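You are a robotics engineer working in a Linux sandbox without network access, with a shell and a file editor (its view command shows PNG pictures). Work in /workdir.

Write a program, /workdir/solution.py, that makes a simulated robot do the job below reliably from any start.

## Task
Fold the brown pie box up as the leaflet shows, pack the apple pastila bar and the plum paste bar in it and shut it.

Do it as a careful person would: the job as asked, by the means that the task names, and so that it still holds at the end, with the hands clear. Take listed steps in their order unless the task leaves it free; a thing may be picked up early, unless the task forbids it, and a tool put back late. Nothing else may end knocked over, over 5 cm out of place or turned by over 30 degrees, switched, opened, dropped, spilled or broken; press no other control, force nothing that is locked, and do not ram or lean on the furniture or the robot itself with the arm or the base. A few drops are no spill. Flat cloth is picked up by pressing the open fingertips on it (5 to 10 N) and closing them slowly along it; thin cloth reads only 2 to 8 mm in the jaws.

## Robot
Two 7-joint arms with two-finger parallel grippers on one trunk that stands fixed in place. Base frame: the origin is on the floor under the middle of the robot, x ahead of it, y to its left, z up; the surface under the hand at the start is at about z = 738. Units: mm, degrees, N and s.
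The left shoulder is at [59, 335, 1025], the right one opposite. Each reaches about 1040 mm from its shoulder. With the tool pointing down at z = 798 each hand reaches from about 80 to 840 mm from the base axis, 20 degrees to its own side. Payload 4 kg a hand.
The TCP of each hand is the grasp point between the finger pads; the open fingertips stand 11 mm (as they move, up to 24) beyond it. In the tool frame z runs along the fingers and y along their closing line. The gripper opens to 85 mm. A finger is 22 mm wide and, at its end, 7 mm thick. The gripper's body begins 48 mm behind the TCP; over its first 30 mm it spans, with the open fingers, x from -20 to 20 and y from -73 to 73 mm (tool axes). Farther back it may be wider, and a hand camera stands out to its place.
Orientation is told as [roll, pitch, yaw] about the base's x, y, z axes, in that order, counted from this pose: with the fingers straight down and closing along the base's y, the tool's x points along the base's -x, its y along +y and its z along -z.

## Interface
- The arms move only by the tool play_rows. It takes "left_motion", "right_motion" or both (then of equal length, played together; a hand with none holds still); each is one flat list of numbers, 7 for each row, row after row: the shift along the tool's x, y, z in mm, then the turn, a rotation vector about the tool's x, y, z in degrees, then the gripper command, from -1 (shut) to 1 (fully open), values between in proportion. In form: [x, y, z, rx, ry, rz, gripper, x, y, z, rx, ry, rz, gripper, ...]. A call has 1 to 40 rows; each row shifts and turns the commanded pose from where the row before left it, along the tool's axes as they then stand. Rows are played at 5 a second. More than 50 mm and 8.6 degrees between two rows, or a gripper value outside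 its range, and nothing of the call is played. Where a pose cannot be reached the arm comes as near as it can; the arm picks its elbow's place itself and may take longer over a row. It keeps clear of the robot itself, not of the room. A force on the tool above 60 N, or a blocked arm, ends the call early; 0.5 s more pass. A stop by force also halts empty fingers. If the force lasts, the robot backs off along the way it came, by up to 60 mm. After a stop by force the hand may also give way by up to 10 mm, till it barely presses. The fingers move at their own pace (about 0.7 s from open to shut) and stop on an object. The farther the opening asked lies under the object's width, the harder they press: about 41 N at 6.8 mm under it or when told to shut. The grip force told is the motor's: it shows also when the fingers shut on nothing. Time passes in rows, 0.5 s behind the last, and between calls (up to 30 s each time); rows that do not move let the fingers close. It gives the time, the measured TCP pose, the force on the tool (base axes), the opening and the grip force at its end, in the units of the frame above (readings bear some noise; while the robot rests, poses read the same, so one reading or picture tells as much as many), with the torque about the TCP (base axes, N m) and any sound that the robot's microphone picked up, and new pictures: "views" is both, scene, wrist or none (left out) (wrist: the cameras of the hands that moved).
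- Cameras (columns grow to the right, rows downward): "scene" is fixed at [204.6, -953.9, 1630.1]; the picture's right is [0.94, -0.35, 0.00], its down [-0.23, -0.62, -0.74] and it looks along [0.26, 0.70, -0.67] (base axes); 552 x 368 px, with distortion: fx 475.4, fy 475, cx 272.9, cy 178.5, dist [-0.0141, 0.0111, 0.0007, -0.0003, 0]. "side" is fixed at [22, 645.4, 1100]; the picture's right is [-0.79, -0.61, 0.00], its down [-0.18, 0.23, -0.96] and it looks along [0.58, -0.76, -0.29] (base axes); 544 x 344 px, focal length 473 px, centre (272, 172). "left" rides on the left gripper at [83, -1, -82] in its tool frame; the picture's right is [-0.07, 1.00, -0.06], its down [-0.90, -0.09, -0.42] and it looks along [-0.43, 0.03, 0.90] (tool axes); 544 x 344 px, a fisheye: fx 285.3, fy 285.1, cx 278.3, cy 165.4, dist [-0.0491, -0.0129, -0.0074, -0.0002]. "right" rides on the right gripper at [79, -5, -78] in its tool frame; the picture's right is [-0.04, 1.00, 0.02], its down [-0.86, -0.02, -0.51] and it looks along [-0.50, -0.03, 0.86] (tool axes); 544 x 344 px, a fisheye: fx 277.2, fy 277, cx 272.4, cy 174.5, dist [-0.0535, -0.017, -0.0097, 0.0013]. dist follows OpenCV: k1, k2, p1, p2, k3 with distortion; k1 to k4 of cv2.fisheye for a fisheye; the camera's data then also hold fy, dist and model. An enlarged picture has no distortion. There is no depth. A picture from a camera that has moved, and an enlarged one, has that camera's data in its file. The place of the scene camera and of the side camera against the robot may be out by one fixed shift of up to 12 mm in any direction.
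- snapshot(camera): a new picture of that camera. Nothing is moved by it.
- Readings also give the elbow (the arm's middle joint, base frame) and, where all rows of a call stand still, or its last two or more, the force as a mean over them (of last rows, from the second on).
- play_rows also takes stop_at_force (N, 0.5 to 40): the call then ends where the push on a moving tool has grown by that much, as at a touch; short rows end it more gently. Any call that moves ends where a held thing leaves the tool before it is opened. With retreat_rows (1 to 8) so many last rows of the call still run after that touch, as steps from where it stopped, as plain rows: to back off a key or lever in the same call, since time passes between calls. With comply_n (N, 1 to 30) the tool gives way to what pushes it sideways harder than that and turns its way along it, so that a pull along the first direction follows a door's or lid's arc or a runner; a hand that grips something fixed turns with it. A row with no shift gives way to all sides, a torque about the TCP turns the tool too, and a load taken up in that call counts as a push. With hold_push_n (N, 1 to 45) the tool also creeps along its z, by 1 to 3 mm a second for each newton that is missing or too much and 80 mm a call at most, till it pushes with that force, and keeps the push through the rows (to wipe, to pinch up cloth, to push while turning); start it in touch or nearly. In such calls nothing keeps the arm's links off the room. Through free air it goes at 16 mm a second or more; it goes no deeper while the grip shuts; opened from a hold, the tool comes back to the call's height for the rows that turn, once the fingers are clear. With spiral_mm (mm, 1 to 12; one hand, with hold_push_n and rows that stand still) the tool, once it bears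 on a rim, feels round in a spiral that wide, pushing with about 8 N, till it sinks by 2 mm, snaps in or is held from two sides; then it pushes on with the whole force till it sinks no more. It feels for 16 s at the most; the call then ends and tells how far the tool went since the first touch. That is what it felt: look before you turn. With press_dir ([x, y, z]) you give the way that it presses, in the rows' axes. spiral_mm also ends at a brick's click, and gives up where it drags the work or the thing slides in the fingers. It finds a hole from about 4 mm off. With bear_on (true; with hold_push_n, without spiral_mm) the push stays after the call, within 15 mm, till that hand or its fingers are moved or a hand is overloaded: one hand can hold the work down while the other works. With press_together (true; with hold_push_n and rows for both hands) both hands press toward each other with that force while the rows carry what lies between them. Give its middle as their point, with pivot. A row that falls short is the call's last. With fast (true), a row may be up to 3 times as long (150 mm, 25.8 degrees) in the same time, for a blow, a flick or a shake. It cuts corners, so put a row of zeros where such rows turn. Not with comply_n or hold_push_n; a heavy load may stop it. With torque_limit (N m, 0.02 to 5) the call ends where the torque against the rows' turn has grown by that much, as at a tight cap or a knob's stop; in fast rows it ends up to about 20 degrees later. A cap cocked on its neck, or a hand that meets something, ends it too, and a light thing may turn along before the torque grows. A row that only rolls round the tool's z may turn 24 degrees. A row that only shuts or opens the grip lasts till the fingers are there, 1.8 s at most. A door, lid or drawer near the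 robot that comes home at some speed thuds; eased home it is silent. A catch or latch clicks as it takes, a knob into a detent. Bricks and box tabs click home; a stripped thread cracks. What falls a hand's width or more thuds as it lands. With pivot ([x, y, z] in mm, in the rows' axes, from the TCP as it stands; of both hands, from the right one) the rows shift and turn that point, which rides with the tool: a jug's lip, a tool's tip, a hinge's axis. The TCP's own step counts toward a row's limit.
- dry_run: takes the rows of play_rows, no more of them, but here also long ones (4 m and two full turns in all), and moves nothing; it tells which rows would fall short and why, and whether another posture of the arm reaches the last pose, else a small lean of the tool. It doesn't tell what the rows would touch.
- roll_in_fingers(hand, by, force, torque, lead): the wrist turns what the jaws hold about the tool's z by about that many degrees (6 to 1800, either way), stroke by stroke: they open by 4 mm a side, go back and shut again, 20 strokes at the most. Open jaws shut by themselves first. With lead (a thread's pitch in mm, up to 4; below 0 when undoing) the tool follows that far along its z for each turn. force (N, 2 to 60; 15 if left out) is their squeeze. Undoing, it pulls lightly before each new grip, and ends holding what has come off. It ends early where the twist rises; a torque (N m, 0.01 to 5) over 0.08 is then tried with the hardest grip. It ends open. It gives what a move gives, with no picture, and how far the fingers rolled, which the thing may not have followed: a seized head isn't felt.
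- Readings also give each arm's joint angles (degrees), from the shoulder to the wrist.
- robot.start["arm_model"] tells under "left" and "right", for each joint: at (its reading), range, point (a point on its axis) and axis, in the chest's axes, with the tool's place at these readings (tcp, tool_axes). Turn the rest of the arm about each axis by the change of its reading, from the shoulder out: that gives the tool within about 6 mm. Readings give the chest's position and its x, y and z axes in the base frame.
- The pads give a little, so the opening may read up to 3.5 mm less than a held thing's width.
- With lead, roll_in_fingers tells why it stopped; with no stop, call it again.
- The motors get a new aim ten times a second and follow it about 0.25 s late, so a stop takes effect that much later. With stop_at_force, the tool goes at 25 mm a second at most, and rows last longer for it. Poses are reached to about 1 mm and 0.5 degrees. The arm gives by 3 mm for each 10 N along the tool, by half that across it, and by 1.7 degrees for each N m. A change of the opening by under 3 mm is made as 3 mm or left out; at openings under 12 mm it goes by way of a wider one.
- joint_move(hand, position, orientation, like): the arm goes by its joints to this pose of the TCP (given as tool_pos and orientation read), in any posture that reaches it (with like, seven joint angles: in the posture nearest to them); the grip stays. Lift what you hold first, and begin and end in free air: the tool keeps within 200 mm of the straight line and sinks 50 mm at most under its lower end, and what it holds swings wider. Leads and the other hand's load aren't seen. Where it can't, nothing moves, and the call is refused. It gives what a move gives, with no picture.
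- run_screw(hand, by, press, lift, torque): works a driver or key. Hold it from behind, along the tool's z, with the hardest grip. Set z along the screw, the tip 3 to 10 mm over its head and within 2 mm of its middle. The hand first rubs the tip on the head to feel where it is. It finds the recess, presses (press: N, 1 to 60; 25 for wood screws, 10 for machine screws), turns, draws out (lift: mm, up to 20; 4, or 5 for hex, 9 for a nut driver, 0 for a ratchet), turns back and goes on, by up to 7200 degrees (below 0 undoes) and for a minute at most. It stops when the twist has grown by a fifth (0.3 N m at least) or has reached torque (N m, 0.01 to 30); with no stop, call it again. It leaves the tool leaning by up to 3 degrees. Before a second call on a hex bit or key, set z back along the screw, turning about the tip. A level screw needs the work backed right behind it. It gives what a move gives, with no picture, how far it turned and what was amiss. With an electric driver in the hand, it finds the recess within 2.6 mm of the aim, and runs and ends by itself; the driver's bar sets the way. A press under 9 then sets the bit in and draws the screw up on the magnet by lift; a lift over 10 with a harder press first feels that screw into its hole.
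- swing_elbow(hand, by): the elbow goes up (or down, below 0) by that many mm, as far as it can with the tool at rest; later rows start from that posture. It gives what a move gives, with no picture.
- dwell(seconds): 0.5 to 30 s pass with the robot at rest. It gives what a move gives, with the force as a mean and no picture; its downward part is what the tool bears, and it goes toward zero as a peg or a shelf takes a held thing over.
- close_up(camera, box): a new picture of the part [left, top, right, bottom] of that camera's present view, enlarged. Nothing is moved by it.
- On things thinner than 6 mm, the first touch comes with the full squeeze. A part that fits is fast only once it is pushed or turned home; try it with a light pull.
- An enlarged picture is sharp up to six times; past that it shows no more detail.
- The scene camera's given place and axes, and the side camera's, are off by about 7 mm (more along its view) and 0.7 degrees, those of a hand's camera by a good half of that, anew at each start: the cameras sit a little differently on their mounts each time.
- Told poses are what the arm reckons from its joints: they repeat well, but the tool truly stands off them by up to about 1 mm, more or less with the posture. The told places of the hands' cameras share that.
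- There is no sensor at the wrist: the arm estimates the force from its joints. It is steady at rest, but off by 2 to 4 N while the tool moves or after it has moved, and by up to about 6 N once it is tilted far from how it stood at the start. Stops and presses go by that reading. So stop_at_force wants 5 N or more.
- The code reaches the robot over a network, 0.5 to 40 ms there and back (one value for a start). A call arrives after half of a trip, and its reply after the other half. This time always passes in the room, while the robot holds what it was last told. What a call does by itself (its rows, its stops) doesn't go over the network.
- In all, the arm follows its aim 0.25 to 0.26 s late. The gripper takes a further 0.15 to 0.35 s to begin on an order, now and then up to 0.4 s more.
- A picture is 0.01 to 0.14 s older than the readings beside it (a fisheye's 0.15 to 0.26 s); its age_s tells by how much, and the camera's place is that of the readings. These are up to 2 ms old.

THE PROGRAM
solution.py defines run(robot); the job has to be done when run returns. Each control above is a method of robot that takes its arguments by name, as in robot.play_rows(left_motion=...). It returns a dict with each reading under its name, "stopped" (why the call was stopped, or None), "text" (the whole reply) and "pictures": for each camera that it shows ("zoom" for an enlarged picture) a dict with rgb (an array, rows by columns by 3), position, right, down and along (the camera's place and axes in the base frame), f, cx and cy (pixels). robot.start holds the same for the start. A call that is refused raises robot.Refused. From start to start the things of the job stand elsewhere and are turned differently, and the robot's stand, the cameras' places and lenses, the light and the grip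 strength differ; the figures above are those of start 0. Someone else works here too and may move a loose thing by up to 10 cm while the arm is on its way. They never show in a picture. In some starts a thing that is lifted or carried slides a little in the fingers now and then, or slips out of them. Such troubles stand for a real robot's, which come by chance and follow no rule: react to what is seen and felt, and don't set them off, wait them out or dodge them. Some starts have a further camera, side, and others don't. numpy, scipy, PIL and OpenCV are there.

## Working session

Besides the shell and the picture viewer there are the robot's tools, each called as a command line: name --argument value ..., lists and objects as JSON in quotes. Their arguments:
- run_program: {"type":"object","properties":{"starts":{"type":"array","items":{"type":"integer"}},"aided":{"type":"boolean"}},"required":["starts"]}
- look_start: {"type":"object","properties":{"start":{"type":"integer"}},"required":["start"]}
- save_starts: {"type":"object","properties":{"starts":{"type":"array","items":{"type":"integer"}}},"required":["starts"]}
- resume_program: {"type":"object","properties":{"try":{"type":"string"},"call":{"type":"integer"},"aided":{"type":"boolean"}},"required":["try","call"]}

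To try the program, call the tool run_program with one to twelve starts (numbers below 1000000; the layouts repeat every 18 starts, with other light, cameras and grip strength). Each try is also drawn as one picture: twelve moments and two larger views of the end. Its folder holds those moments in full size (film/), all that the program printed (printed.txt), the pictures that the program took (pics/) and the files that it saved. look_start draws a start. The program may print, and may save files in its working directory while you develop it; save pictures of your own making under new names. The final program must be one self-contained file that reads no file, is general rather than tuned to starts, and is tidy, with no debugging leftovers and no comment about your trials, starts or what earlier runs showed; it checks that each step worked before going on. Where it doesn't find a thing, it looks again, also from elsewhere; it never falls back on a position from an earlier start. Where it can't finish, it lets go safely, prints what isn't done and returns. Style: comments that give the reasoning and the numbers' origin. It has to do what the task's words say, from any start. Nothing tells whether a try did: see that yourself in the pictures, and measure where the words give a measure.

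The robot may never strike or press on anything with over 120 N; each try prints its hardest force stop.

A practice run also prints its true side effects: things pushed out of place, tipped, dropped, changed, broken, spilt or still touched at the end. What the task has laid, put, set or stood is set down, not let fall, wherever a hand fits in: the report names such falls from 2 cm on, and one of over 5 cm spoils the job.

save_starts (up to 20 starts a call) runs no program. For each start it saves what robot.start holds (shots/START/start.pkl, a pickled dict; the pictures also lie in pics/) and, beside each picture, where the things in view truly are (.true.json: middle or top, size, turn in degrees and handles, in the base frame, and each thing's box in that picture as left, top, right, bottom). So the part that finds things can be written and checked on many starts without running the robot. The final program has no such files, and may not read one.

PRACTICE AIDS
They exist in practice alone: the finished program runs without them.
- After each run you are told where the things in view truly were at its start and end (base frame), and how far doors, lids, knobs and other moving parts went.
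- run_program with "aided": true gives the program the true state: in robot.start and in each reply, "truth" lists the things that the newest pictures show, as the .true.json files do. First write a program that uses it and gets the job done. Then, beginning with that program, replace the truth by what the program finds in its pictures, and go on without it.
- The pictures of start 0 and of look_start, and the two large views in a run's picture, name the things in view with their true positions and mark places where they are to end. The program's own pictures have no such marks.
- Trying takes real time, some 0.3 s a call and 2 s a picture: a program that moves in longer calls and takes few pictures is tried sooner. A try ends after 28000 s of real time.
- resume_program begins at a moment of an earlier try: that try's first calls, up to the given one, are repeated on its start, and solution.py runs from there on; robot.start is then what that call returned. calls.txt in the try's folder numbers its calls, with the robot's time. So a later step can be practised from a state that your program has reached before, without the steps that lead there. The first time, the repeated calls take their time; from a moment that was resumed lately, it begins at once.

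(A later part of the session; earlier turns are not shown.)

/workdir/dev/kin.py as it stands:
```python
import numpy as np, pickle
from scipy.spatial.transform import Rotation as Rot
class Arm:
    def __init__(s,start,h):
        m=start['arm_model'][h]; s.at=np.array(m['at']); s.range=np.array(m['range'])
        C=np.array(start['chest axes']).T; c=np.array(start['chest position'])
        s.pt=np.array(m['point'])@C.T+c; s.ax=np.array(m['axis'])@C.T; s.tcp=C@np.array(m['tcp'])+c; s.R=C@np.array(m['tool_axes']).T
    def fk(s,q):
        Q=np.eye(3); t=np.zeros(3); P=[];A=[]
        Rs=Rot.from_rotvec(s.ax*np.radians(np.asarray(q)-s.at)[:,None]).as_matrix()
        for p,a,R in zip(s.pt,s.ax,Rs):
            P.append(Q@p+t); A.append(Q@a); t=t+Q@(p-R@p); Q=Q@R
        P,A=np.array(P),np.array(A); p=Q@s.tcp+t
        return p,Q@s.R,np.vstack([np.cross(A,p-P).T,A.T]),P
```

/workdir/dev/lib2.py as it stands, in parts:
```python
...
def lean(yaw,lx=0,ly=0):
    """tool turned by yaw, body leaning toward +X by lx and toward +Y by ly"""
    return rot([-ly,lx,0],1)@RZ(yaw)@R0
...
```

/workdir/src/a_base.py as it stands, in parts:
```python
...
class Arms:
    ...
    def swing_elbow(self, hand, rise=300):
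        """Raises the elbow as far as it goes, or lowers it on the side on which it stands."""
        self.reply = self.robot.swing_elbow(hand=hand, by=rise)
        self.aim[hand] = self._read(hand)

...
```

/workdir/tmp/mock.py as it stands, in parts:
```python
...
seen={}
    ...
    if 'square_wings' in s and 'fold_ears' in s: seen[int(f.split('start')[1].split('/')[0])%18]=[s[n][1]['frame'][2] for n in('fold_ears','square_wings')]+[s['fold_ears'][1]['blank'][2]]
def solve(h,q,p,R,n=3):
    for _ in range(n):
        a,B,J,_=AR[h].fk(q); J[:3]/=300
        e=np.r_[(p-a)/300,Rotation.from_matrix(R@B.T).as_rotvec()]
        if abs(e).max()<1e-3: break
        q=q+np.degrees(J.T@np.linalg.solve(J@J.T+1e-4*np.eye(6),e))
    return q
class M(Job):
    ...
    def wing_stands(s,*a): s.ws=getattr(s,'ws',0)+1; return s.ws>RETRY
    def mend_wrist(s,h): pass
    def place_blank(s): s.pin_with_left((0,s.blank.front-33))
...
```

run_program --starts '[500003,61244,734105,20870,913326,345671,88817,402219,157000,270982]'

```text
start 500003: the program ran to its end; ended at 797 s after 251 calls; force stops 0; side effects: none; picture: runs/108_start500003/film.png
truly, at the start (base frame, mm): brown pie box middle [511.0, -104.0, 745.0], turned 155.0 degrees; apple pastila bar middle [585.0, 302.0, 763.0], turned 95.0 degrees; brown pie box inside top [511.0, -106.0, 747.0], turned 155.0 degrees; plum paste bar middle [529.0, 240.0, 763.0], turned 95.0 degrees; brown pie box left side middle [612.0, -150.0, 745.0], turned to -0.0 degrees (shut 90.0, open 0.0); brown pie box back wall middle [467.0, -201.0, 745.0], turned to -0.0 degrees (shut 90.0, open 0.0); brown pie box left back ear middle [569.0, -244.0, 745.0], turned to 0.0 degrees (shut 90.0, open 0.0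); brown pie box front wall middle [555.0, -8.0, 745.0], turned to -0.0 degrees (shut 90.0, open 0.0); brown pie box right side middle [411.0, -58.0, 745.0], turned to -0.0 degrees (shut 90.0, open 0.0); brown pie box left front ear middle [655.0, -55.0, 745.0], turned to -0.0 degrees (shut 90.0, open 0.0); brown pie box right back ear middle [368.0, -152.0, 745.0], turned to 0.0 degrees (shut 90.0, open 0.0); brown pie box wall top middle [569.0, 21.0, 745.0], turned to -0.0 degrees (shut 90.0, open 0.0); brown pie box right front ear middle [455.0, 37.0, 745.0], turned to -0.0 degrees (shut 90.0, open 0.0); brown pie box lid middle [425.0, -292.0, 745.0], turned to -0.0 degrees (shut 90.0, open 0.0); brown pie box inner wall middle [582.0, 50.0, 745.0], turned to -0.0 degrees (shut 90.0, open 0.0); brown pie box left lid wing middle [514.0, -337.0, 745.0], turned to 0.0 degrees (shut 90.0, open 0.0)
truly, at the end (base frame, mm): brown pie box middle [540.0, -84.0, 745.0], turned 170.0 degrees; apple pastila bar middle [548.0, -48.0, 757.0], turned 170.0 degrees; brown pie box inside top [540.0, -86.0, 747.0], turned 170.0 degrees; plum paste bar middle [536.0, -106.0, 757.0], turned 170.0 degrees; sweets board middle [556.0, 271.0, 750.0], turned -162.0 degrees; orange t-shirt middle [642.0, -574.0, 776.0], its own corners (two of the hem, then the upper outer ends) [[654.0, -652.0, 745.0], [639.0, -581.0, 745.0], [736.0, -516.0, 745.0], [571.0, -636.0, 745.0]], the middle of its top edge [657.0, -489.0, 749.0], 21% lying open; brown pie box back wall middle [527.0, -161.0, 774.0], turned to 87.8 degrees (shut 90.0, open 0.0); brown pie box right back ear middle [476.0, -148.0, 774.0], turned to 89.5 degrees (shut 90.0, open 0.0); brown pie box left back ear middle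 [579.0, -166.0, 774.0], turned to 89.5 degrees (shut 90.0, open 0.0)
truly, parts that move: brown pie box left side turns from 90 (shut) to 0 (open) degrees: -0 at the start, -0 to 161.5 on the way, 89.7 at the end; brown pie box back wall turns from 90 (shut) to 0 (open) degrees: -0 at the start, -2.1 to 90.4 on the way, 87.8 at the end; brown pie box left back ear turns from 90 (shut) to 0 (open) degrees: 0 at the start, -78.9 to 149.1 on the way, 89.5 at the end; brown pie box front wall turns from 90 (shut) to 0 (open) degrees: -0 at the start, -2.4 to 90.5 on the way, 89.5 at the end; brown pie box right side turns from 90 (shut) to 0 (open) degrees: -0 at the start, -0 to 161.7 on the way, 89.7 at the end; brown pie box left front ear turns from 90 (shut) to 0 (open) degrees: -0 at the start, -78.9 to 150.3 on the way, 89.6 at the end; brown pie box right back ear turns from 90 (shut) to 0 (open) degrees: 0 at the start, -78.9 to 150.3 on the way, 89.5 at the end; brown pie box wall top turns from 90 (shut) to 0 (open) degrees: -0 at the start, -0.2 to 93.6 on the way, 89.8 at the end
The box is folded, packed and shut.

start 61244: the program ran to its end; ended at 783 s after 256 calls; force stops 0; side effects: none; picture: runs/108_start61244/film.png
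truly, at the start (base frame, mm): brown pie box middle [518.0, -302.0, 733.0], turned 167.0 degrees; apple pastila bar middle [575.0, 62.0, 751.0], turned 170.0 degrees; brown pie box inside top [517.0, -304.0, 734.0], turned 167.0 degrees; plum paste bar middle [577.0, -4.0, 751.0], turned -4.0 degrees; sweets board middle [580.0, 48.0, 738.0], turned -100.0 degrees; brown pie box back wall middle [495.0, -399.0, 733.0], turned to -0.0 degrees (shut 90.0, open 0.0); brown pie box lid middle [474.0, -491.0, 733.0], turned to 0.0 degrees (shut 90.0, open 0.0); brown pie box right back ear middle [392.0, -375.0, 733.0], turned to 0.0 degrees (shut 90.0, open 0.0); brown pie box left back ear middle [599.0, -422.0, 733.0], turned to 0.0 degrees (shut 90.0, open 0.0); brown pie box right lid wing middle [381.0, -472.0, 733.0], turned to 0.0 degrees (shut 90.0, open 0.0); brown pie box right side middle [414.0, -278.0, 733.0], turned to -0.0 degrees (shut 90.0, open 0.0); brown pie box left lid wing middle [566.0, -515.0, 733.0], turned to 0.0 degrees (shut 90.0, open 0.0); brown pie box left side middle [621.0, -326.0, 733.0], turned to -0.0 degrees (shut 90.0, open 0.0); brown pie box lid flap middle [454.0, -577.0, 733.0], turned to 0.0 degrees (shut 90.0, open 0.0); brown pie box inner wall middle [553.0, -149.0, 733.0], turned to 0.0 degrees (shut 90.0, open 0.0); brown pie box front wall middle [540.0, -206.0, 733.0], turned to -0.0 degrees (shut 90.0, open 0.0)
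truly, at the end (base frame, mm): brown pie box middle [517.0, -203.0, 733.0], turned 166.0 degrees; apple pastila bar middle [526.0, -171.0, 745.0], turned 164.0 degrees; brown pie box inside top [517.0, -205.0, 734.0], turned 166.0 degrees; plum paste bar middle [510.0, -229.0, 745.0], turned -15.0 degrees; brown pie box back wall middle [499.0, -275.0, 759.0], turned to 87.6 degrees (shut 90.0, open 0.0); brown pie box right back ear middle [451.0, -259.0, 759.0], turned to 89.5 degrees (shut 90.0, open 0.0); brown pie box left back ear middle [549.0, -284.0, 759.0], turned to 89.5 degrees (shut 90.0, open 0.0); brown pie box lid middle [515.0, -210.0, 784.0], turned to 93.0 degrees (shut 90.0, open 0.0); orange t-shirt middle [529.0, -750.0, 763.0], its own corners (two of the hem, then the upper outer ends) [[526.0, -829.0, 733.0], [524.0, -757.0, 733.0], [631.0, -710.0, 732.0], [447.0, -798.0, 732.0]], the middle of its top edge [559.0, -669.0, 736.0], 21% lying open; brown pie box right lid wing middle [445.0, -189.0, 764.0], turned to 94.9 degrees (shut 90.0, open 0.0); brown pie box left lid wing middle [587.0, -225.0, 764.0], turned to 94.8 degrees (shut 90.0, open 0.0); brown pie box right side middle [439.0, -184.0, 759.0], turned to 89.7 degrees (shut 90.0, open 0.0); brown pie box left side middle [595.0, -223.0, 759.0], turned to 89.7 degrees (shut 90.0, open 0.0); brown pie box wall top middle [534.0, -136.0, 785.0], turned to 89.7 degrees (shut 90.0, open 0.0); brown pie box lid flap middle [532.0, -144.0, 762.0], turned to 86.7 degrees (shut 90.0, open 0.0); brown pie box inner wall middle [533.0, -139.0, 759.0], turned to 89.5 degrees (shut 90.0, open 0.0)
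truly, parts that move: brown pie box back wall turns from 90 (shut) to 0 (open) degrees: -0 at the start, -1.5 to 90.5 on the way, 87.6 at the end; brown pie box lid turns from 90 (shut) to 0 (open) degrees: 0 at the start, -2.1 to 93 on the way, 93 at the end; brown pie box right back ear turns from 90 (shut) to 0 (open) degrees: 0 at the start, -78.9 to 150.1 on the way, 89.5 at the end; brown pie box left back ear turns from 90 (shut) to 0 (open) degrees: 0 at the start, -78.4 to 150.6 on the way, 89.5 at the end; brown pie box right lid wing turns from 90 (shut) to 0 (open) degrees: 0 at the start, -0.2 to 172 on the way, 94.9 at the end; brown pie box right side turns from 90 (shut) to 0 (open) degrees: -0 at the start, -0 to 161.5 on the way, 89.7 at the end; brown pie box left lid wing turns from 90 (shut) to 0 (open) degrees: 0 at the start, -0.3 to 172 on the way, 94.8 at the end; brown pie box left side turns from 90 (shut) to 0 (open) degrees: -0 at the start, -0 to 161 on the way, 89.7 at the end
The box is folded, packed and shut.

start 734105: the program ran to its end; ended at 807 s after 254 calls; force stops 0; side effects: none; picture: runs/108_start734105/film.png
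truly, at the start (base frame, mm): brown pie box middle [439.0, -225.0, 738.0], turned 171.0 degrees; apple pastila bar middle [596.0, 134.0, 755.0], turned -102.0 degrees; brown pie box inside top [439.0, -226.0, 739.0], turned 171.0 degrees; plum paste bar middle [671.0, 180.0, 755.0], turned 88.0 degrees; brown pie box left side middle [544.0, -242.0, 738.0], turned to -0.0 degrees (shut 90.0, open 0.0); brown pie box left front ear middle [559.0, -145.0, 738.0], turned to -0.0 degrees (shut 90.0, open 0.0); brown pie box front wall middle [455.0, -126.0, 738.0], turned to -0.0 degrees (shut 90.0, open 0.0); brown pie box wall top middle [460.0, -95.0, 738.0], turned to -0.0 degrees (shut 90.0, open 0.0); brown pie box left back ear middle [528.0, -337.0, 738.0], turned to 0.0 degrees (shut 90.0, open 0.0); brown pie box back wall middle [423.0, -323.0, 738.0], turned to -0.0 degrees (shut 90.0, open 0.0); brown pie box inner wall middle [465.0, -64.0, 738.0], turned to -0.0 degrees (shut 90.0, open 0.0); brown pie box right side middle [334.0, -208.0, 738.0], turned to -0.0 degrees (shut 90.0, open 0.0); brown pie box right front ear middle [350.0, -111.0, 738.0], turned to -0.0 degrees (shut 90.0, open 0.0); brown pie box right back ear middle [319.0, -303.0, 738.0], turned to 0.0 degrees (shut 90.0, open 0.0); pie box leaflet middle [792.0, -220.0, 869.0], turned -88.0 degrees; brown pie box left lid wing middle [501.0, -434.0, 738.0], turned to 0.0 degrees (shut 90.0, open 0.0)
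truly, at the end (base frame, mm): brown pie box middle [541.0, -125.0, 738.0], turned 166.0 degrees; apple pastila bar middle [549.0, -94.0, 750.0], turned -15.0 degrees; brown pie box inside top [540.0, -126.0, 739.0], turned 166.0 degrees; plum paste bar middle [534.0, -152.0, 750.0], turned 166.0 degrees; orange t-shirt middle [543.0, -716.0, 768.0], its own corners (two of the hem, then the upper outer ends) [[542.0, -795.0, 738.0], [538.0, -723.0, 738.0], [644.0, -674.0, 737.0], [462.0, -765.0, 737.0]], the middle of its top edge [571.0, -634.0, 741.0], 21% lying open; brown pie box back wall middle [523.0, -195.0, 766.0], turned to 87.8 degrees (shut 90.0, open 0.0); brown pie box right back ear middle [477.0, -179.0, 766.0], turned to 89.5 degrees (shut 90.0, open 0.0); brown pie box left back ear middle [571.0, -202.0, 766.0], turned to 89.5 degrees (shut 90.0, open 0.0); sweets board middle [633.0, 161.0, 742.0], turned -178.0 degrees; brown pie box lid middle [539.0, -132.0, 794.0], turned to 92.6 degrees (shut 90.0, open 0.0)
truly, parts that move: brown pie box left side turns from 90 (shut) to 0 (open) degrees: -0 at the start, -0 to 161.4 on the way, 89.6 at the end; brown pie box left front ear turns from 90 (shut) to 0 (open) degrees: -0 at the start, -78.8 to 150.4 on the way, 89.6 at the end; brown pie box front wall turns from 90 (shut) to 0 (open) degrees: -0 at the start, -0.1 to 90.5 on the way, 89.5 at the end; brown pie box wall top turns from 90 (shut) to 0 (open) degrees: -0 at the start, -0.2 to 92.7 on the way, 87.8 at the end; brown pie box left back ear turns from 90 (shut) to 0 (open) degrees: 0 at the start, -78.7 to 150.3 on the way, 89.5 at the end; brown pie box back wall turns from 90 (shut) to 0 (open) degrees: -0 at the start, -1.6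 to 90.4 on the way, 87.8 at the end; brown pie box inner wall turns from 90 (shut) to 0 (open) degrees: -0 at the start, -0 to 133.8 on the way, 91.5 at the end; brown pie box right side turns from 90 (shut) to 0 (open) degrees: -0 at the start, -0 to 161.7 on the way, 89.6 at the end
The box is folded, packed and shut.

start 20870: the program ran to its end; ended at 809 s after 259 calls; force stops 0; side effects: none; picture: runs/108_start20870/film.png
truly, at the start (base frame, mm): brown pie box middle [518.0, -302.0, 733.0], turned 167.0 degrees; apple pastila bar middle [575.0, 62.0, 751.0], turned 170.0 degrees; brown pie box inside top [517.0, -304.0, 734.0], turned 167.0 degrees; plum paste bar middle [577.0, -4.0, 751.0], turned -4.0 degrees; brown pie box back wall middle [495.0, -399.0, 733.0], turned to -0.0 degrees (shut 90.0, open 0.0); sweets board middle [580.0, 48.0, 738.0], turned -100.0 degrees; brown pie box right back ear middle [392.0, -375.0, 733.0], turned to 0.0 degrees (shut 90.0, open 0.0); brown pie box lid middle [474.0, -491.0, 733.0], turned to 0.0 degrees (shut 90.0, open 0.0); brown pie box left back ear middle [599.0, -422.0, 733.0], turned to 0.0 degrees (shut 90.0, open 0.0); brown pie box right side middle [414.0, -278.0, 733.0], turned to -0.0 degrees (shut 90.0, open 0.0); brown pie box right lid wing middle [381.0, -472.0, 733.0], turned to 0.0 degrees (shut 90.0, open 0.0); brown pie box left side middle [621.0, -326.0, 733.0], turned to -0.0 degrees (shut 90.0, open 0.0); brown pie box left lid wing middle [566.0, -515.0, 733.0], turned to 0.0 degrees (shut 90.0, open 0.0); brown pie box inner wall middle [553.0, -149.0, 733.0], turned to 0.0 degrees (shut 90.0, open 0.0); brown pie box front wall middle [540.0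, -206.0, 733.0], turned to -0.0 degrees (shut 90.0, open 0.0); brown pie box lid flap middle [454.0, -577.0, 733.0], turned to 0.0 degrees (shut 90.0, open 0.0)
truly, at the end (base frame, mm): brown pie box middle [515.0, -205.0, 733.0], turned 166.0 degrees; apple pastila bar middle [524.0, -172.0, 745.0], turned 165.0 degrees; brown pie box inside top [515.0, -206.0, 734.0], turned 166.0 degrees; plum paste bar middle [509.0, -231.0, 745.0], turned -14.0 degrees; brown pie box back wall middle [497.0, -277.0, 759.0], turned to 87.7 degrees (shut 90.0, open 0.0); brown pie box right back ear middle [448.0, -260.0, 759.0], turned to 89.5 degrees (shut 90.0, open 0.0); brown pie box left back ear middle [547.0, -285.0, 759.0], turned to 89.5 degrees (shut 90.0, open 0.0); brown pie box lid middle [513.0, -212.0, 784.0], turned to 93.3 degrees (shut 90.0, open 0.0); orange t-shirt middle [529.0, -750.0, 763.0], its own corners (two of the hem, then the upper outer ends) [[526.0, -829.0, 733.0], [524.0, -757.0, 733.0], [631.0, -710.0, 732.0], [447.0, -798.0, 732.0]], the middle of its top edge [559.0, -669.0, 736.0], 21% lying open; brown pie box right lid wing middle [443.0, -191.0, 764.0], turned to 95.2 degrees (shut 90.0, open 0.0); brown pie box left lid wing middle [585.0, -227.0, 764.0], turned to 95.3 degrees (shut 90.0, open 0.0); brown pie box right side middle [438.0, -185.0, 759.0], turned to 89.6 degrees (shut 90.0, open 0.0); brown pie box left side middle [593.0, -225.0, 759.0], turned to 89.6 degrees (shut 90.0, open 0.0); brown pie box wall top middle [532.0, -137.0, 785.0], turned to 87.7 degrees (shut 90.0, open 0.0); brown pie box lid flap middle [530.0, -145.0, 761.0], turned to 86.5 degrees (shut 90.0, open 0.0); brown pie box inner wall middle [531.0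, -141.0, 759.0], turned to 91.5 degrees (shut 90.0, open 0.0)
truly, parts that move: brown pie box back wall turns from 90 (shut) to 0 (open) degrees: -0 at the start, -1.5 to 90.5 on the way, 87.7 at the end; brown pie box right back ear turns from 90 (shut) to 0 (open) degrees: 0 at the start, -78.9 to 149.9 on the way, 89.5 at the end; brown pie box lid turns from 90 (shut) to 0 (open) degrees: 0 at the start, -2.2 to 93.3 on the way, 93.3 at the end; brown pie box left back ear turns from 90 (shut) to 0 (open) degrees: 0 at the start, -78.9 to 149.9 on the way, 89.5 at the end; brown pie box right side turns from 90 (shut) to 0 (open) degrees: -0 at the start, -0 to 161.6 on the way, 89.6 at the end; brown pie box right lid wing turns from 90 (shut) to 0 (open) degrees: 0 at the start, -0.3 to 172 on the way, 95.2 at the end; brown pie box left side turns from 90 (shut) to 0 (open) degrees: -0 at the start, -0 to 161.3 on the way, 89.6 at the end; brown pie box left lid wing turns from 90 (shut) to 0 (open) degrees: 0 at the start, 0 to 172 on the way, 95.3 at the end
The box is folded, packed and shut.

start 913326: the program ran to its end; ended at 592 s after 180 calls; force stops 0; side effects: none; picture: runs/108_start913326/film.png
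truly, at the start (base frame, mm): brown pie box middle [443.0, -267.0, 739.0], turned 167.0 degrees; apple pastila bar middle [410.0, 18.0, 756.0], turned -79.0 degrees; brown pie box inside top [443.0, -269.0, 740.0], turned 167.0 degrees; plum paste bar middle [493.0, 55.0, 756.0], turned -77.0 degrees; brown pie box left back ear middle [521.0, -396.0, 739.0], turned to 0.0 degrees (shut 90.0, open 0.0); sweets board middle [450.0, 27.0, 743.0], turned 3.0 degrees; pie box leaflet middle [701.0, -343.0, 870.0], turned -105.0 degrees; brown pie box back wall middle [419.0, -375.0, 739.0], turned to -0.0 degrees (shut 90.0, open 0.0); brown pie box left side middle [545.0, -289.0, 739.0], turned to -0.0 degrees (shut 90.0, open 0.0); brown pie box left lid wing middle [486.0, -502.0, 739.0], turned to 0.0 degrees (shut 90.0, open 0.0); brown pie box lid middle [396.0, -478.0, 739.0], turned to 0.0 degrees (shut 90.0, open 0.0); brown pie box inner wall middle [481.0, -99.0, 739.0], turned to -0.0 degrees (shut 90.0, open 0.0); brown pie box right back ear middle [318.0, -351.0, 739.0], turned to 0.0 degrees (shut 90.0, open 0.0); brown pie box right lid wing middle [305.0, -461.0, 739.0], turned to 0.0 degrees (shut 90.0, open 0.0); brown pie box wall top middle [474.0, -129.0, 739.0], turned to -0.0 degrees (shut 90.0, open 0.0); brown pie box right side middle [342.0, -244.0, 739.0], turned to -0.0 degrees (shut 90.0, open 0.0)
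truly, at the end (base frame, mm): brown pie box middle [504.0, -222.0, 739.0], turned 156.0 degrees; apple pastila bar middle [410.0, 18.0, 756.0], turned -79.0 degrees; brown pie box inside top [503.0, -223.0, 740.0], turned 156.0 degrees; plum paste bar middle [493.0, 55.0, 756.0], turned -77.0 degrees; brown pie box right front ear middle [494.0, -129.0, 766.0], turned to 89.6 degrees (shut 90.0, open 0.0); brown pie box wall top middle [537.0, -148.0, 793.0], turned to 89.7 degrees (shut 90.0, open 0.0); brown pie box left lid wing middle [492.0, -453.0, 774.0], turned to 59.1 degrees (shut 90.0, open 0.0); brown pie box lid middle [417.0, -418.0, 756.0], turned to -1.4 degrees (shut 90.0, open 0.0); brown pie box inner wall middle [536.0, -152.0, 766.0], turned to 89.5 degrees (shut 90.0, open 0.0); brown pie box front wall middle [538.0, -145.0, 766.0], turned to 89.5 degrees (shut 90.0, open 0.0); brown pie box lid flap middle [380.0, -499.0, 785.0], turned to 54.1 degrees (shut 90.0, open 0.0); brown pie box right side middle [434.0, -190.0, 766.0], turned to 89.6 degrees (shut 90.0, open 0.0); brown pie box left front ear middle [580.0, -167.0, 766.0], turned to 89.6 degrees (shut 90.0, open 0.0); brown pie box right lid wing middle [339.0, -385.0, 773.0], turned to 55.5 degrees (shut 90.0, open 0.0); brown pie box back wall middle [459.0, -323.0, 743.0], turned to 8.3 degrees (shut 90.0, open 0.0); brown pie box left back ear middle [514.0, -316.0, 766.0], turned to 86.9 degrees (shut 90.0, open 0.0)
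truly, parts that move: brown pie box left back ear turns from 90 (shut) to 0 (open) degrees: 0 at the start, -78.5 to 149.7 on the way, 86.9 at the end; brown pie box back wall turns from 90 (shut) to 0 (open) degrees: -0 at the start, -2.2 to 8.5 on the way, 8.3 at the end; brown pie box left side turns from 90 (shut) to 0 (open) degrees: -0 at the start, -0 to 161.2 on the way, 89.6 at the end; brown pie box left lid wing turns from 90 (shut) to 0 (open) degrees: 0 at the start, 0 to 108.1 on the way, 59.1 at the end; brown pie box lid turns from 90 (shut) to 0 (open) degrees: 0 at the start, -2.1 to 8.1 on the way, -1.4 at the end; brown pie box inner wall turns from 90 (shut) to 0 (open) degrees: -0 at the start, -0 to 129.5 on the way, 89.5 at the end; brown pie box right back ear turns from 90 (shut) to 0 (open) degrees: 0 at the start, -78.9 to 150.6 on the way, 87.4 at the end; brown pie box right lid wing turns from 90 (shut) to 0 (open) degrees: 0 at the start, -0.6 to 55.6 on the way, 55.5 at the end
Stopped: an arm can't take a pose: right hand out of reach, approached as far as the arm can: row 11 (row 11: joint 3, 7 at its end (1 is at the shoulder); short by 3.0 mm and 2.0 degrees). Not done: fold the wings, raise the back wall, pack the apple pastila bar, pack the plum paste bar, shut the box

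start 345671: the program ran to its end; ended at 794 s after 252 calls; force stops 0; side effects: none; picture: runs/108_start345671/film.png
truly, at the start (base frame, mm): brown pie box middle [511.0, -104.0, 745.0], turned 155.0 degrees; apple pastila bar middle [585.0, 302.0, 763.0], turned 95.0 degrees; brown pie box inside top [511.0, -106.0, 747.0], turned 155.0 degrees; plum paste bar middle [529.0, 240.0, 763.0], turned 95.0 degrees; brown pie box front wall middle [555.0, -8.0, 745.0], turned to -0.0 degrees (shut 90.0, open 0.0); brown pie box left side middle [612.0, -150.0, 745.0], turned to -0.0 degrees (shut 90.0, open 0.0); sweets board middle [556.0, 271.0, 750.0], turned -162.0 degrees; brown pie box wall top middle [569.0, 21.0, 745.0], turned to -0.0 degrees (shut 90.0, open 0.0); brown pie box left front ear middle [655.0, -55.0, 745.0], turned to -0.0 degrees (shut 90.0, open 0.0); brown pie box right side middle [411.0, -58.0, 745.0], turned to -0.0 degrees (shut 90.0, open 0.0); brown pie box back wall middle [467.0, -201.0, 745.0], turned to -0.0 degrees (shut 90.0, open 0.0); brown pie box inner wall middle [582.0, 50.0, 745.0], turned to -0.0 degrees (shut 90.0, open 0.0); brown pie box right front ear middle [455.0, 37.0, 745.0], turned to -0.0 degrees (shut 90.0, open 0.0); brown pie box left back ear middle [569.0, -244.0, 745.0], turned to 0.0 degrees (shut 90.0, open 0.0); brown pie box right back ear middle [368.0, -152.0, 745.0], turned to 0.0 degrees (shut 90.0, open 0.0); pie box leaflet middle [808.0, -87.0, 877.0], turned -89.0 degrees
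truly, at the end (base frame, mm): brown pie box middle [546.0, -62.0, 745.0], turned 168.0 degrees; apple pastila bar middle [556.0, -24.0, 757.0], turned 167.0 degrees; brown pie box inside top [546.0, -63.0, 747.0], turned 168.0 degrees; plum paste bar middle [544.0, -83.0, 757.0], turned 167.0 degrees; sweets board middle [556.0, 271.0, 750.0], turned -162.0 degrees; orange t-shirt middle [642.0, -574.0, 776.0], its own corners (two of the hem, then the upper outer ends) [[654.0, -652.0, 745.0], [639.0, -581.0, 745.0], [736.0, -516.0, 745.0], [571.0, -636.0, 745.0]], the middle of its top edge [657.0, -489.0, 749.0], 21% lying open; brown pie box back wall middle [530.0, -138.0, 774.0], turned to 87.8 degrees (shut 90.0, open 0.0); brown pie box right back ear middle [479.0, -123.0, 774.0], turned to 89.5 degrees (shut 90.0, open 0.0); brown pie box right front ear middle [513.0, 22.0, 774.0], turned to 89.6 degrees (shut 90.0, open 0.0); brown pie box left back ear middle [582.0, -145.0, 774.0], turned to 89.5 degrees (shut 90.0, open 0.0)
truly, parts that move: brown pie box front wall turns from 90 (shut) to 0 (open) degrees: -0 at the start, -0.5 to 90.5 on the way, 89.5 at the end; brown pie box left side turns from 90 (shut) to 0 (open) degrees: -0 at the start, -0 to 161.2 on the way, 89.5 at the end; brown pie box wall top turns from 90 (shut) to 0 (open) degrees: -0 at the start, -0.2 to 92.3 on the way, 87.8 at the end; brown pie box left front ear turns from 90 (shut) to 0 (open) degrees: -0 at the start, -78.3 to 150.6 on the way, 89.6 at the end; brown pie box right side turns from 90 (shut) to 0 (open) degrees: -0 at the start, -0 to 161.7 on the way, 89.5 at the end; brown pie box back wall turns from 90 (shut) to 0 (open) degrees: -0 at the start, -1.9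 to 90.4 on the way, 87.8 at the end; brown pie box inner wall turns from 90 (shut) to 0 (open) degrees: -0 at the start, -0 to 128.4 on the way, 91.5 at the end; brown pie box right front ear turns from 90 (shut) to 0 (open) degrees: -0 at the start, -78.9 to 149.6 on the way, 89.6 at the end
The box is folded, packed and shut.

start 88817: the program ran to its end; ended at 863 s after 274 calls; force stops 0; side effects: none; picture: runs/108_start88817/film.png
truly, at the start (base frame, mm): brown pie box middle [588.0, 8.0, 742.0], turned -131.0 degrees; apple pastila bar middle [655.0, 350.0, 760.0], turned -167.0 degrees; brown pie box inside top [589.0, 7.0, 743.0], turned -131.0 degrees; plum paste bar middle [593.0, 422.0, 760.0], turned 43.0 degrees; brown pie box right side middle [515.0, -76.0, 742.0], turned to -0.0 degrees (shut 90.0, open 0.0); brown pie box right back ear middle [589.0, -140.0, 742.0], turned to 0.0 degrees (shut 90.0, open 0.0); sweets board middle [626.0, 372.0, 747.0], turned -47.0 degrees; brown pie box right front ear middle [440.0, -10.0, 742.0], turned to -0.0 degrees (shut 90.0, open 0.0); brown pie box back wall middle [663.0, -57.0, 742.0], turned to -0.0 degrees (shut 90.0, open 0.0); brown pie box right lid wing middle [670.0, -197.0, 742.0], turned to 0.0 degrees (shut 90.0, open 0.0); brown pie box front wall middle [514.0, 73.0, 742.0], turned to -0.0 degrees (shut 90.0, open 0.0); brown pie box lid middle [733.0, -119.0, 742.0], turned to 0.0 degrees (shut 90.0, open 0.0); brown pie box wall top middle [491.0, 93.0, 742.0], turned to -0.0 degrees (shut 90.0, open 0.0); brown pie box inner wall middle [468.0, 113.0, 742.0], turned to 0.0 degrees (shut 90.0, open 0.0); brown pie box left side middle [662.0, 92.0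, 742.0], turned to -0.0 degrees (shut 90.0, open 0.0); brown pie box left back ear middle [735.0, 27.0, 742.0], turned to 0.0 degrees (shut 90.0, open 0.0)
truly, at the end (base frame, mm): brown pie box middle [613.0, -90.0, 742.0], turned 178.0 degrees; apple pastila bar middle [614.0, -56.0, 754.0], turned 177.0 degrees; brown pie box inside top [613.0, -91.0, 743.0], turned 178.0 degrees; plum paste bar middle [610.0, -117.0, 754.0], turned -2.0 degrees; sweets board middle [626.0, 372.0, 747.0], turned -47.0 degrees; orange t-shirt middle [745.0, -522.0, 772.0], its own corners (two of the hem, then the upper outer ends) [[758.0, -600.0, 742.0], [742.0, -530.0, 742.0], [837.0, -462.0, 741.0], [675.0, -585.0, 741.0]], the middle of its top edge [758.0, -437.0, 745.0], 21% lying open; brown pie box right back ear middle [556.0, -156.0, 769.0], turned to 89.5 degrees (shut 90.0, open 0.0); brown pie box back wall middle [610.0, -162.0, 769.0], turned to 87.8 degrees (shut 90.0, open 0.0)
truly, parts that move: brown pie box right side turns from 90 (shut) to 0 (open) degrees: -0 at the start, -0 to 161.7 on the way, 89.8 at the end; brown pie box right back ear turns from 90 (shut) to 0 (open) degrees: 0 at the start, -78.9 to 150.4 on the way, 89.5 at the end; brown pie box right front ear turns from 90 (shut) to 0 (open) degrees: -0 at the start, -78.9 to 150.2 on the way, 89.6 at the end; brown pie box back wall turns from 90 (shut) to 0 (open) degrees: -0 at the start, -1.5 to 90.5 on the way, 87.8 at the end; brown pie box right lid wing turns from 90 (shut) to 0 (open) degrees: 0 at the start, -0.9 to 172 on the way, 95.2 at the end; brown pie box front wall turns from 90 (shut) to 0 (open) degrees: -0 at the start, -1.4 to 90.5 on the way, 89.5 at the end; brown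 pie box lid turns from 90 (shut) to 0 (open) degrees: 0 at the start, -3.4 to 94 on the way, 94 at the end; brown pie box wall top turns from 90 (shut) to 0 (open) degrees: -0 at the start, -0.2 to 94.9 on the way, 89.8 at the end
The box is folded, packed and shut.

start 402219: the program ran to its end; ended at 799 s after 256 calls; force stops 0; side effects: none; picture: runs/108_start402219/film.png
truly, at the start (base frame, mm): brown pie box middle [623.0, -236.0, 747.0], turned 172.0 degrees; apple pastila bar middle [591.0, 150.0, 764.0], turned 125.0 degrees; brown pie box inside top [623.0, -237.0, 748.0], turned 172.0 degrees; plum paste bar middle [558.0, 79.0, 764.0], turned -57.0 degrees; brown pie box right back ear middle [505.0, -315.0, 747.0], turned to 0.0 degrees (shut 90.0, open 0.0); brown pie box right side middle [519.0, -221.0, 747.0], turned to -0.0 degrees (shut 90.0, open 0.0); brown pie box right lid wing middle [502.0, -410.0, 747.0], turned to 0.0 degrees (shut 90.0, open 0.0); brown pie box back wall middle [610.0, -331.0, 747.0], turned to -0.0 degrees (shut 90.0, open 0.0); brown pie box right front ear middle [533.0, -122.0, 747.0], turned to -0.0 degrees (shut 90.0, open 0.0); brown pie box lid middle [597.0, -421.0, 747.0], turned to 0.0 degrees (shut 90.0, open 0.0); brown pie box front wall middle [637.0, -140.0, 747.0], turned to -0.0 degrees (shut 90.0, open 0.0); brown pie box wall top middle [641.0, -113.0, 747.0], turned to -0.0 degrees (shut 90.0, open 0.0); sweets board middle [577.0, 118.0, 751.0], turned 48.0 degrees; brown pie box lid flap middle [585.0, -506.0, 747.0], turned to 0.0 degrees (shut 90.0, open 0.0); brown pie box left back ear middle [715.0, -345.0, 747.0], turned to 0.0 degrees (shut 90.0,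 open 0.0); brown pie box inner wall middle [645.0, -87.0, 747.0], turned to 0.0 degrees (shut 90.0, open 0.0)
truly, at the end (base frame, mm): brown pie box middle [561.0, -161.0, 747.0], turned 166.0 degrees; apple pastila bar middle [571.0, -128.0, 759.0], turned 166.0 degrees; brown pie box inside top [561.0, -163.0, 748.0], turned 166.0 degrees; plum paste bar middle [555.0, -187.0, 759.0], turned -14.0 degrees; brown pie box back wall middle [543.0, -232.0, 771.0], turned to 87.4 degrees (shut 90.0, open 0.0); brown pie box right back ear middle [491.0, -215.0, 771.0], turned to 89.4 degrees (shut 90.0, open 0.0); brown pie box left back ear middle [597.0, -241.0, 771.0], turned to 89.4 degrees (shut 90.0, open 0.0); orange t-shirt middle [645.0, -697.0, 777.0], its own corners (two of the hem, then the upper outer ends) [[652.0, -776.0, 747.0], [641.0, -704.0, 746.0], [742.0, -645.0, 746.0], [570.0, -754.0, 746.0]], the middle of its top edge [665.0, -612.0, 750.0], 21% lying open; sweets board middle [577.0, 118.0, 751.0], turned 48.0 degrees; brown pie box lid middle [559.0, -168.0, 794.0], turned to 93.4 degrees (shut 90.0, open 0.0); brown pie box right lid wing middle [487.0, -147.0, 776.0], turned to 94.5 degrees (shut 90.0, open 0.0); brown pie box right side middle [482.0, -141.0, 771.0], turned to 89.8 degrees (shut 90.0, open 0.0); brown pie box left lid wing middle [633.0, -184.0, 776.0], turned to 94.7 degrees (shut 90.0, open 0.0); brown pie box left side middle [640.0, -181.0, 771.0], turned to 89.8 degrees (shut 90.0, open 0.0)
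truly, parts that move: brown pie box right back ear turns from 90 (shut) to 0 (open) degrees: 0 at the start, -78.9 to 150.4 on the way, 89.4 at the end; brown pie box right side turns from 90 (shut) to 0 (open) degrees: -0 at the start, -0 to 161.2 on the way, 89.8 at the end; brown pie box right lid wing turns from 90 (shut) to 0 (open) degrees: 0 at the start, -0.6 to 172 on the way, 94.5 at the end; brown pie box back wall turns from 90 (shut) to 0 (open) degrees: -0 at the start, -1.1 to 90.5 on the way, 87.4 at the end; brown pie box right front ear turns from 90 (shut) to 0 (open) degrees: -0 at the start, -78.9 to 149.7 on the way, 89.6 at the end; brown pie box lid turns from 90 (shut) to 0 (open) degrees: 0 at the start, -5.1 to 93.4 on the way, 93.4 at the end; brown pie box front wall turns from 90 (shut) to 0 (open) degrees: -0 at the start, -0.2 to 90.5 on the way, 89.4 at the end; brown pie box wall top turns from 90 (shut) to 0 (open) degrees: -0 at the start, -0.2 to 96.8 on the way, 92.6 at the end
The box is folded, packed and shut.

start 157000: the program ran to its end; ended at 875 s after 273 calls; force stops 0; side effects: none; picture: runs/108_start157000/film.png
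truly, at the start (base frame, mm): brown pie box middle [680.0, -194.0, 732.0], turned 179.0 degrees; apple pastila bar middle [569.0, 233.0, 750.0], turned -116.0 degrees; brown pie box inside top [680.0, -196.0, 734.0], turned 179.0 degrees; plum paste bar middle [617.0, 182.0, 750.0], turned 73.0 degrees; brown pie box right side middle [585.0, -193.0, 732.0], turned to -0.0 degrees (shut 90.0, open 0.0); brown pie box right back ear middle [584.0, -292.0, 732.0], turned to 0.0 degrees (shut 90.0, open 0.0); brown pie box right front ear middle [587.0, -94.0, 732.0], turned to -0.0 degrees (shut 90.0, open 0.0); sweets board middle [593.0, 212.0, 737.0], turned -35.0 degrees; brown pie box back wall middle [679.0, -294.0, 732.0], turned to -0.0 degrees (shut 90.0, open 0.0); brown pie box right lid wing middle [593.0, -390.0, 732.0], turned to 0.0 degrees (shut 90.0, open 0.0); brown pie box front wall middle [682.0, -94.0, 732.0], turned to -0.0 degrees (shut 90.0, open 0.0); brown pie box wall top middle [682.0, -66.0, 732.0], turned to -0.0 degrees (shut 90.0, open 0.0); brown pie box lid middle [677.0, -389.0, 732.0], turned to 0.0 degrees (shut 90.0, open 0.0); brown pie box inner wall middle [683.0, -39.0, 732.0], turned to 0.0 degrees (shut 90.0, open 0.0); brown pie box left side middle [776.0, -196.0, 732.0], turned to -0.0 degrees (shut 90.0, open 0.0); brown pie box left back ear middle [774.0, -295.0, 732.0], turned to 0.0 degrees (shut 90.0, open 0.0)
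truly, at the end (base frame, mm): brown pie box middle [573.0, -125.0, 732.0], turned 173.0 degrees; apple pastila bar middle [579.0, -89.0, 744.0], turned 173.0 degrees; brown pie box inside top [573.0, -126.0, 734.0], turned 173.0 degrees; plum paste bar middle [572.0, -149.0, 744.0], turned -8.0 degrees; sweets board middle [593.0, 212.0, 737.0], turned -35.0 degrees; orange t-shirt middle [684.0, -638.0, 762.0], its own corners (two of the hem, then the upper outer ends) [[690.0, -717.0, 732.0], [681.0, -645.0, 732.0], [782.0, -587.0, 732.0], [608.0, -694.0, 732.0]], the middle of its top edge [706.0, -554.0, 736.0], 21% lying open; brown pie box right back ear middle [521.0, -191.0, 757.0], turned to 89.4 degrees (shut 90.0, open 0.0); brown pie box back wall middle [563.0, -200.0, 757.0], turned to 87.6 degrees (shut 90.0, open 0.0); brown pie box left back ear middle [607.0, -202.0, 757.0], turned to 89.4 degrees (shut 90.0, open 0.0)
truly, parts that move: brown pie box right side turns from 90 (shut) to 0 (open) degrees: -0 at the start, -0 to 161.5 on the way, 89.7 at the end; brown pie box right back ear turns from 90 (shut) to 0 (open) degrees: 0 at the start, -78.9 to 149.8 on the way, 89.4 at the end; brown pie box right front ear turns from 90 (shut) to 0 (open) degrees: -0 at the start, -78.9 to 149.2 on the way, 89.5 at the end; brown pie box back wall turns from 90 (shut) to 0 (open) degrees: -0 at the start, -1.4 to 90.5 on the way, 87.6 at the end; brown pie box right lid wing turns from 90 (shut) to 0 (open) degrees: 0 at the start, -0.1 to 172 on the way, 94.5 at the end; brown pie box front wall turns from 90 (shut) to 0 (open) degrees: -0 at the start, -0.5 to 90.5 on the way, 89.4 at the end; brown pie box wall top turns from 90 (shut) to 0 (open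) degrees: -0 at the start, -0.2 to 94.9 on the way, 90.8 at the end; brown pie box lid turns from 90 (shut) to 0 (open) degrees: 0 at the start, -2.5 to 94.2 on the way, 94.2 at the end
The box is folded, packed and shut.

start 270982: the program ran to its end; ended at 819 s after 262 calls; force stops 0; side effects: none; picture: runs/108_start270982/film.png
truly, at the start (base frame, mm): brown pie box middle [566.0, -242.0, 739.0], turned -169.0 degrees; apple pastila bar middle [437.0, 100.0, 756.0], turned 84.0 degrees; brown pie box inside top [566.0, -244.0, 740.0], turned -169.0 degrees; plum paste bar middle [523.0, 112.0, 756.0], turned 97.0 degrees; sweets board middle [486.0, 105.0, 743.0], turned 173.0 degrees; brown pie box right side middle [457.0, -264.0, 739.0], turned to -0.0 degrees (shut 90.0, open 0.0); brown pie box right back ear middle [477.0, -365.0, 739.0], turned to 0.0 degrees (shut 90.0, open 0.0); brown pie box back wall middle [586.0, -346.0, 739.0], turned to -0.0 degrees (shut 90.0, open 0.0); brown pie box right front ear middle [437.0, -161.0, 739.0], turned to -0.0 degrees (shut 90.0, open 0.0); brown pie box right lid wing middle [508.0, -467.0, 739.0], turned to 0.0 degrees (shut 90.0, open 0.0); brown pie box inner wall middle [533.0, -76.0, 739.0], turned to 0.0 degrees (shut 90.0, open 0.0); brown pie box front wall middle [545.0, -139.0, 739.0], turned to -0.0 degrees (shut 90.0, open 0.0); brown pie box lid middle [605.0, -445.0, 739.0], turned to 0.0 degrees (shut 90.0, open 0.0); brown pie box wall top middle [539.0, -107.0, 739.0], turned to -0.0 degrees (shut 90.0, open 0.0); brown pie box left side middle [675.0, -221.0, 739.0], turned to -0.0 degrees (shut 90.0, open 0.0); brown pie box left back ear middle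 [694.0, -322.0, 739.0], turned to 0.0 degrees (shut 90.0, open 0.0)
truly, at the end (base frame, mm): brown pie box middle [576.0, -110.0, 739.0], turned 166.0 degrees; apple pastila bar middle [589.0, -73.0, 751.0], turned 164.0 degrees; brown pie box inside top [576.0, -112.0, 740.0], turned 166.0 degrees; plum paste bar middle [574.0, -131.0, 751.0], turned 165.0 degrees; sweets board middle [486.0, 105.0, 743.0], turned 173.0 degrees; brown pie box right back ear middle [507.0, -169.0, 768.0], turned to 89.5 degrees (shut 90.0, open 0.0); brown pie box back wall middle [557.0, -186.0, 768.0], turned to 87.9 degrees (shut 90.0, open 0.0); orange t-shirt middle [665.0, -699.0, 769.0], its own corners (two of the hem, then the upper outer ends) [[676.0, -778.0, 739.0], [661.0, -706.0, 739.0], [759.0, -642.0, 739.0], [592.0, -760.0, 739.0]], the middle of its top edge [680.0, -614.0, 742.0], 21% lying open; brown pie box left back ear middle [610.0, -195.0, 768.0], turned to 89.5 degrees (shut 90.0, open 0.0)
truly, parts that move: brown pie box right side turns from 90 (shut) to 0 (open) degrees: -0 at the start, -0 to 161.8 on the way, 89.6 at the end; brown pie box right back ear turns from 90 (shut) to 0 (open) degrees: 0 at the start, -78.9 to 148.9 on the way, 89.5 at the end; brown pie box back wall turns from 90 (shut) to 0 (open) degrees: -0 at the start, -1.8 to 90.4 on the way, 87.9 at the end; brown pie box right front ear turns from 90 (shut) to 0 (open) degrees: -0 at the start, -78.9 to 149.6 on the way, 89.6 at the end; brown pie box right lid wing turns from 90 (shut) to 0 (open) degrees: 0 at the start, 0 to 172 on the way, 95.4 at the end; brown pie box inner wall turns from 90 (shut) to 0 (open) degrees: 0 at the start, 0 to 126.4 on the way, 90.4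 at the end; brown pie box front wall turns from 90 (shut) to 0 (open) degrees: -0 at the start, -0.2 to 90.5 on the way, 89.5 at the end; brown pie box lid turns from 90 (shut) to 0 (open) degrees: 0 at the start, -2 to 93.7 on the way, 93.7 at the end
The box is folded, packed and shut.
```

```bash
cd /workdir
sed -n 168,180p runs/108_start913326/calls.txt; cat > solution.py <<'EOF'
def run(robot):
    def show(r): print([round(q) for q in r['right_joint angles']], r['right_elbow'], r['right_tool_pos'], r['right_orientation'])
    show(robot.start)
    show(robot.swing_elbow(hand='right', by=-50))
EOF
python3 - <<'EOF'
import cv2,glob,numpy as np
ims=[cv2.imread(sorted(glob.glob(f'/workdir/runs/108_start{s}/pics/*left.png'))[-2]) for s in (500003,345671)]
cv2.imwrite('/workdir/tmp/m.png',np.hstack(ims))
EOF
```

```text
168 561.8 s play_rows
169 566.1 s play_rows
170 567.8 s play_rows
171 569.5 s play_rows
172 572.2 s swing_elbow
173 575.9 s play_rows
174 578.3 s swing_elbow
175 581.2 s play_rows
176 584.1 s play_rows
177 586.2 s play_rows
178 588.1 s play_rows
179 590.4 s play_rows
180 592.1 s play_rows
```

View /workdir/tmp/m.png

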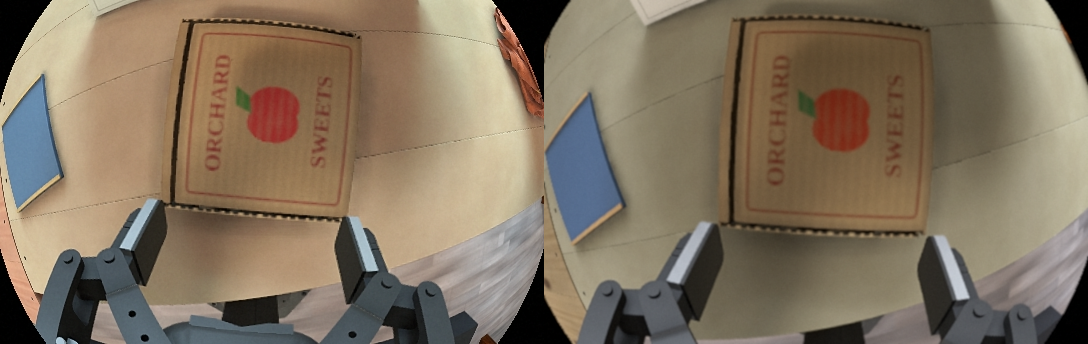

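resume_program --try "108_start913326" --call 173

```text
start 913326: the simulator could not run this start; take another
```

```bash
cd /workdir && cp tmp/final_106.py solution.py
cat > tmp/p_6.py <<'EOF'
for k in list(seen):
    if k!=6: del seen[k]
EOF
sed -i 's/^for t in sys.argv\[4:\].*$//; s/^def solve(h,q,p,R,n=3):/for t in sys.argv[4:]: exec(open(t).read() if t.endswith(".py") else t)\ndef solve(h,q,p,R,n=3):/; s/    def mend_wrist(s,h): pass/    def swing_elbow(s,h,rise=300): return SWING(s,h,rise)/' tmp/mock.py
python3 tmp/mock.py square_wings square_wings 6 tmp/p_swing.py tmp/p_6.py "V=1;LEAN=25;seen[6][1]=dict(origin=(504,-222,737),yaw=-24)"
```

```text
[ 504. -222.] -24 [ 15. -10.   2. -11.] 0 [ -4.  32.  19.  97. -13.  53. -86.] [-12.  33.  -2. 141. -21. -20. -82.]
[ 492. -238.] -20 [44.  7. -4.  9.] 0 [-25.  34. -11.  94.   8.  53. -98.] [  -9.   34.   10.  140.   13.  -18. -106.]
[ 501. -230.] -26 [28. -3. -3. -1.] 0 [-14.  31.   6.  99.  -4.  51. -95.] [ -5.  33.   8. 142.  -7. -20. -99.]
[ 521. -213.] -23 [  4. -19.   7. -24.] 0 [  6.  36.  32.  94. -22.  56. -79.] [-16.  34. -10. 137. -37. -20. -66.]
[ 498. -241.] -22 [19. -7.  3. -8.] 0 [ -9.  33.  14.  96.  -9.  53. -85.] [-19.  34.  -4. 140. -15. -19. -81.]
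[ 501. -204.] -26 [ 40.   4. -10.   7.] 0 [ -18.   30.   -5.  100.    4.   50. -105.] [   9.   34.   19.  143.    6.  -19. -117.]
6 tries
square_wings r4 6 neg 0 [(1, 6), (2, 6), (3, 6), (4, 6), (4, 6), (7, 6)]
square_wings rS 6 neg 6 [(-27, 6), (-26, 6), (-26, 6), (-26, 6), (-26, 6), (-25, 6)]
```

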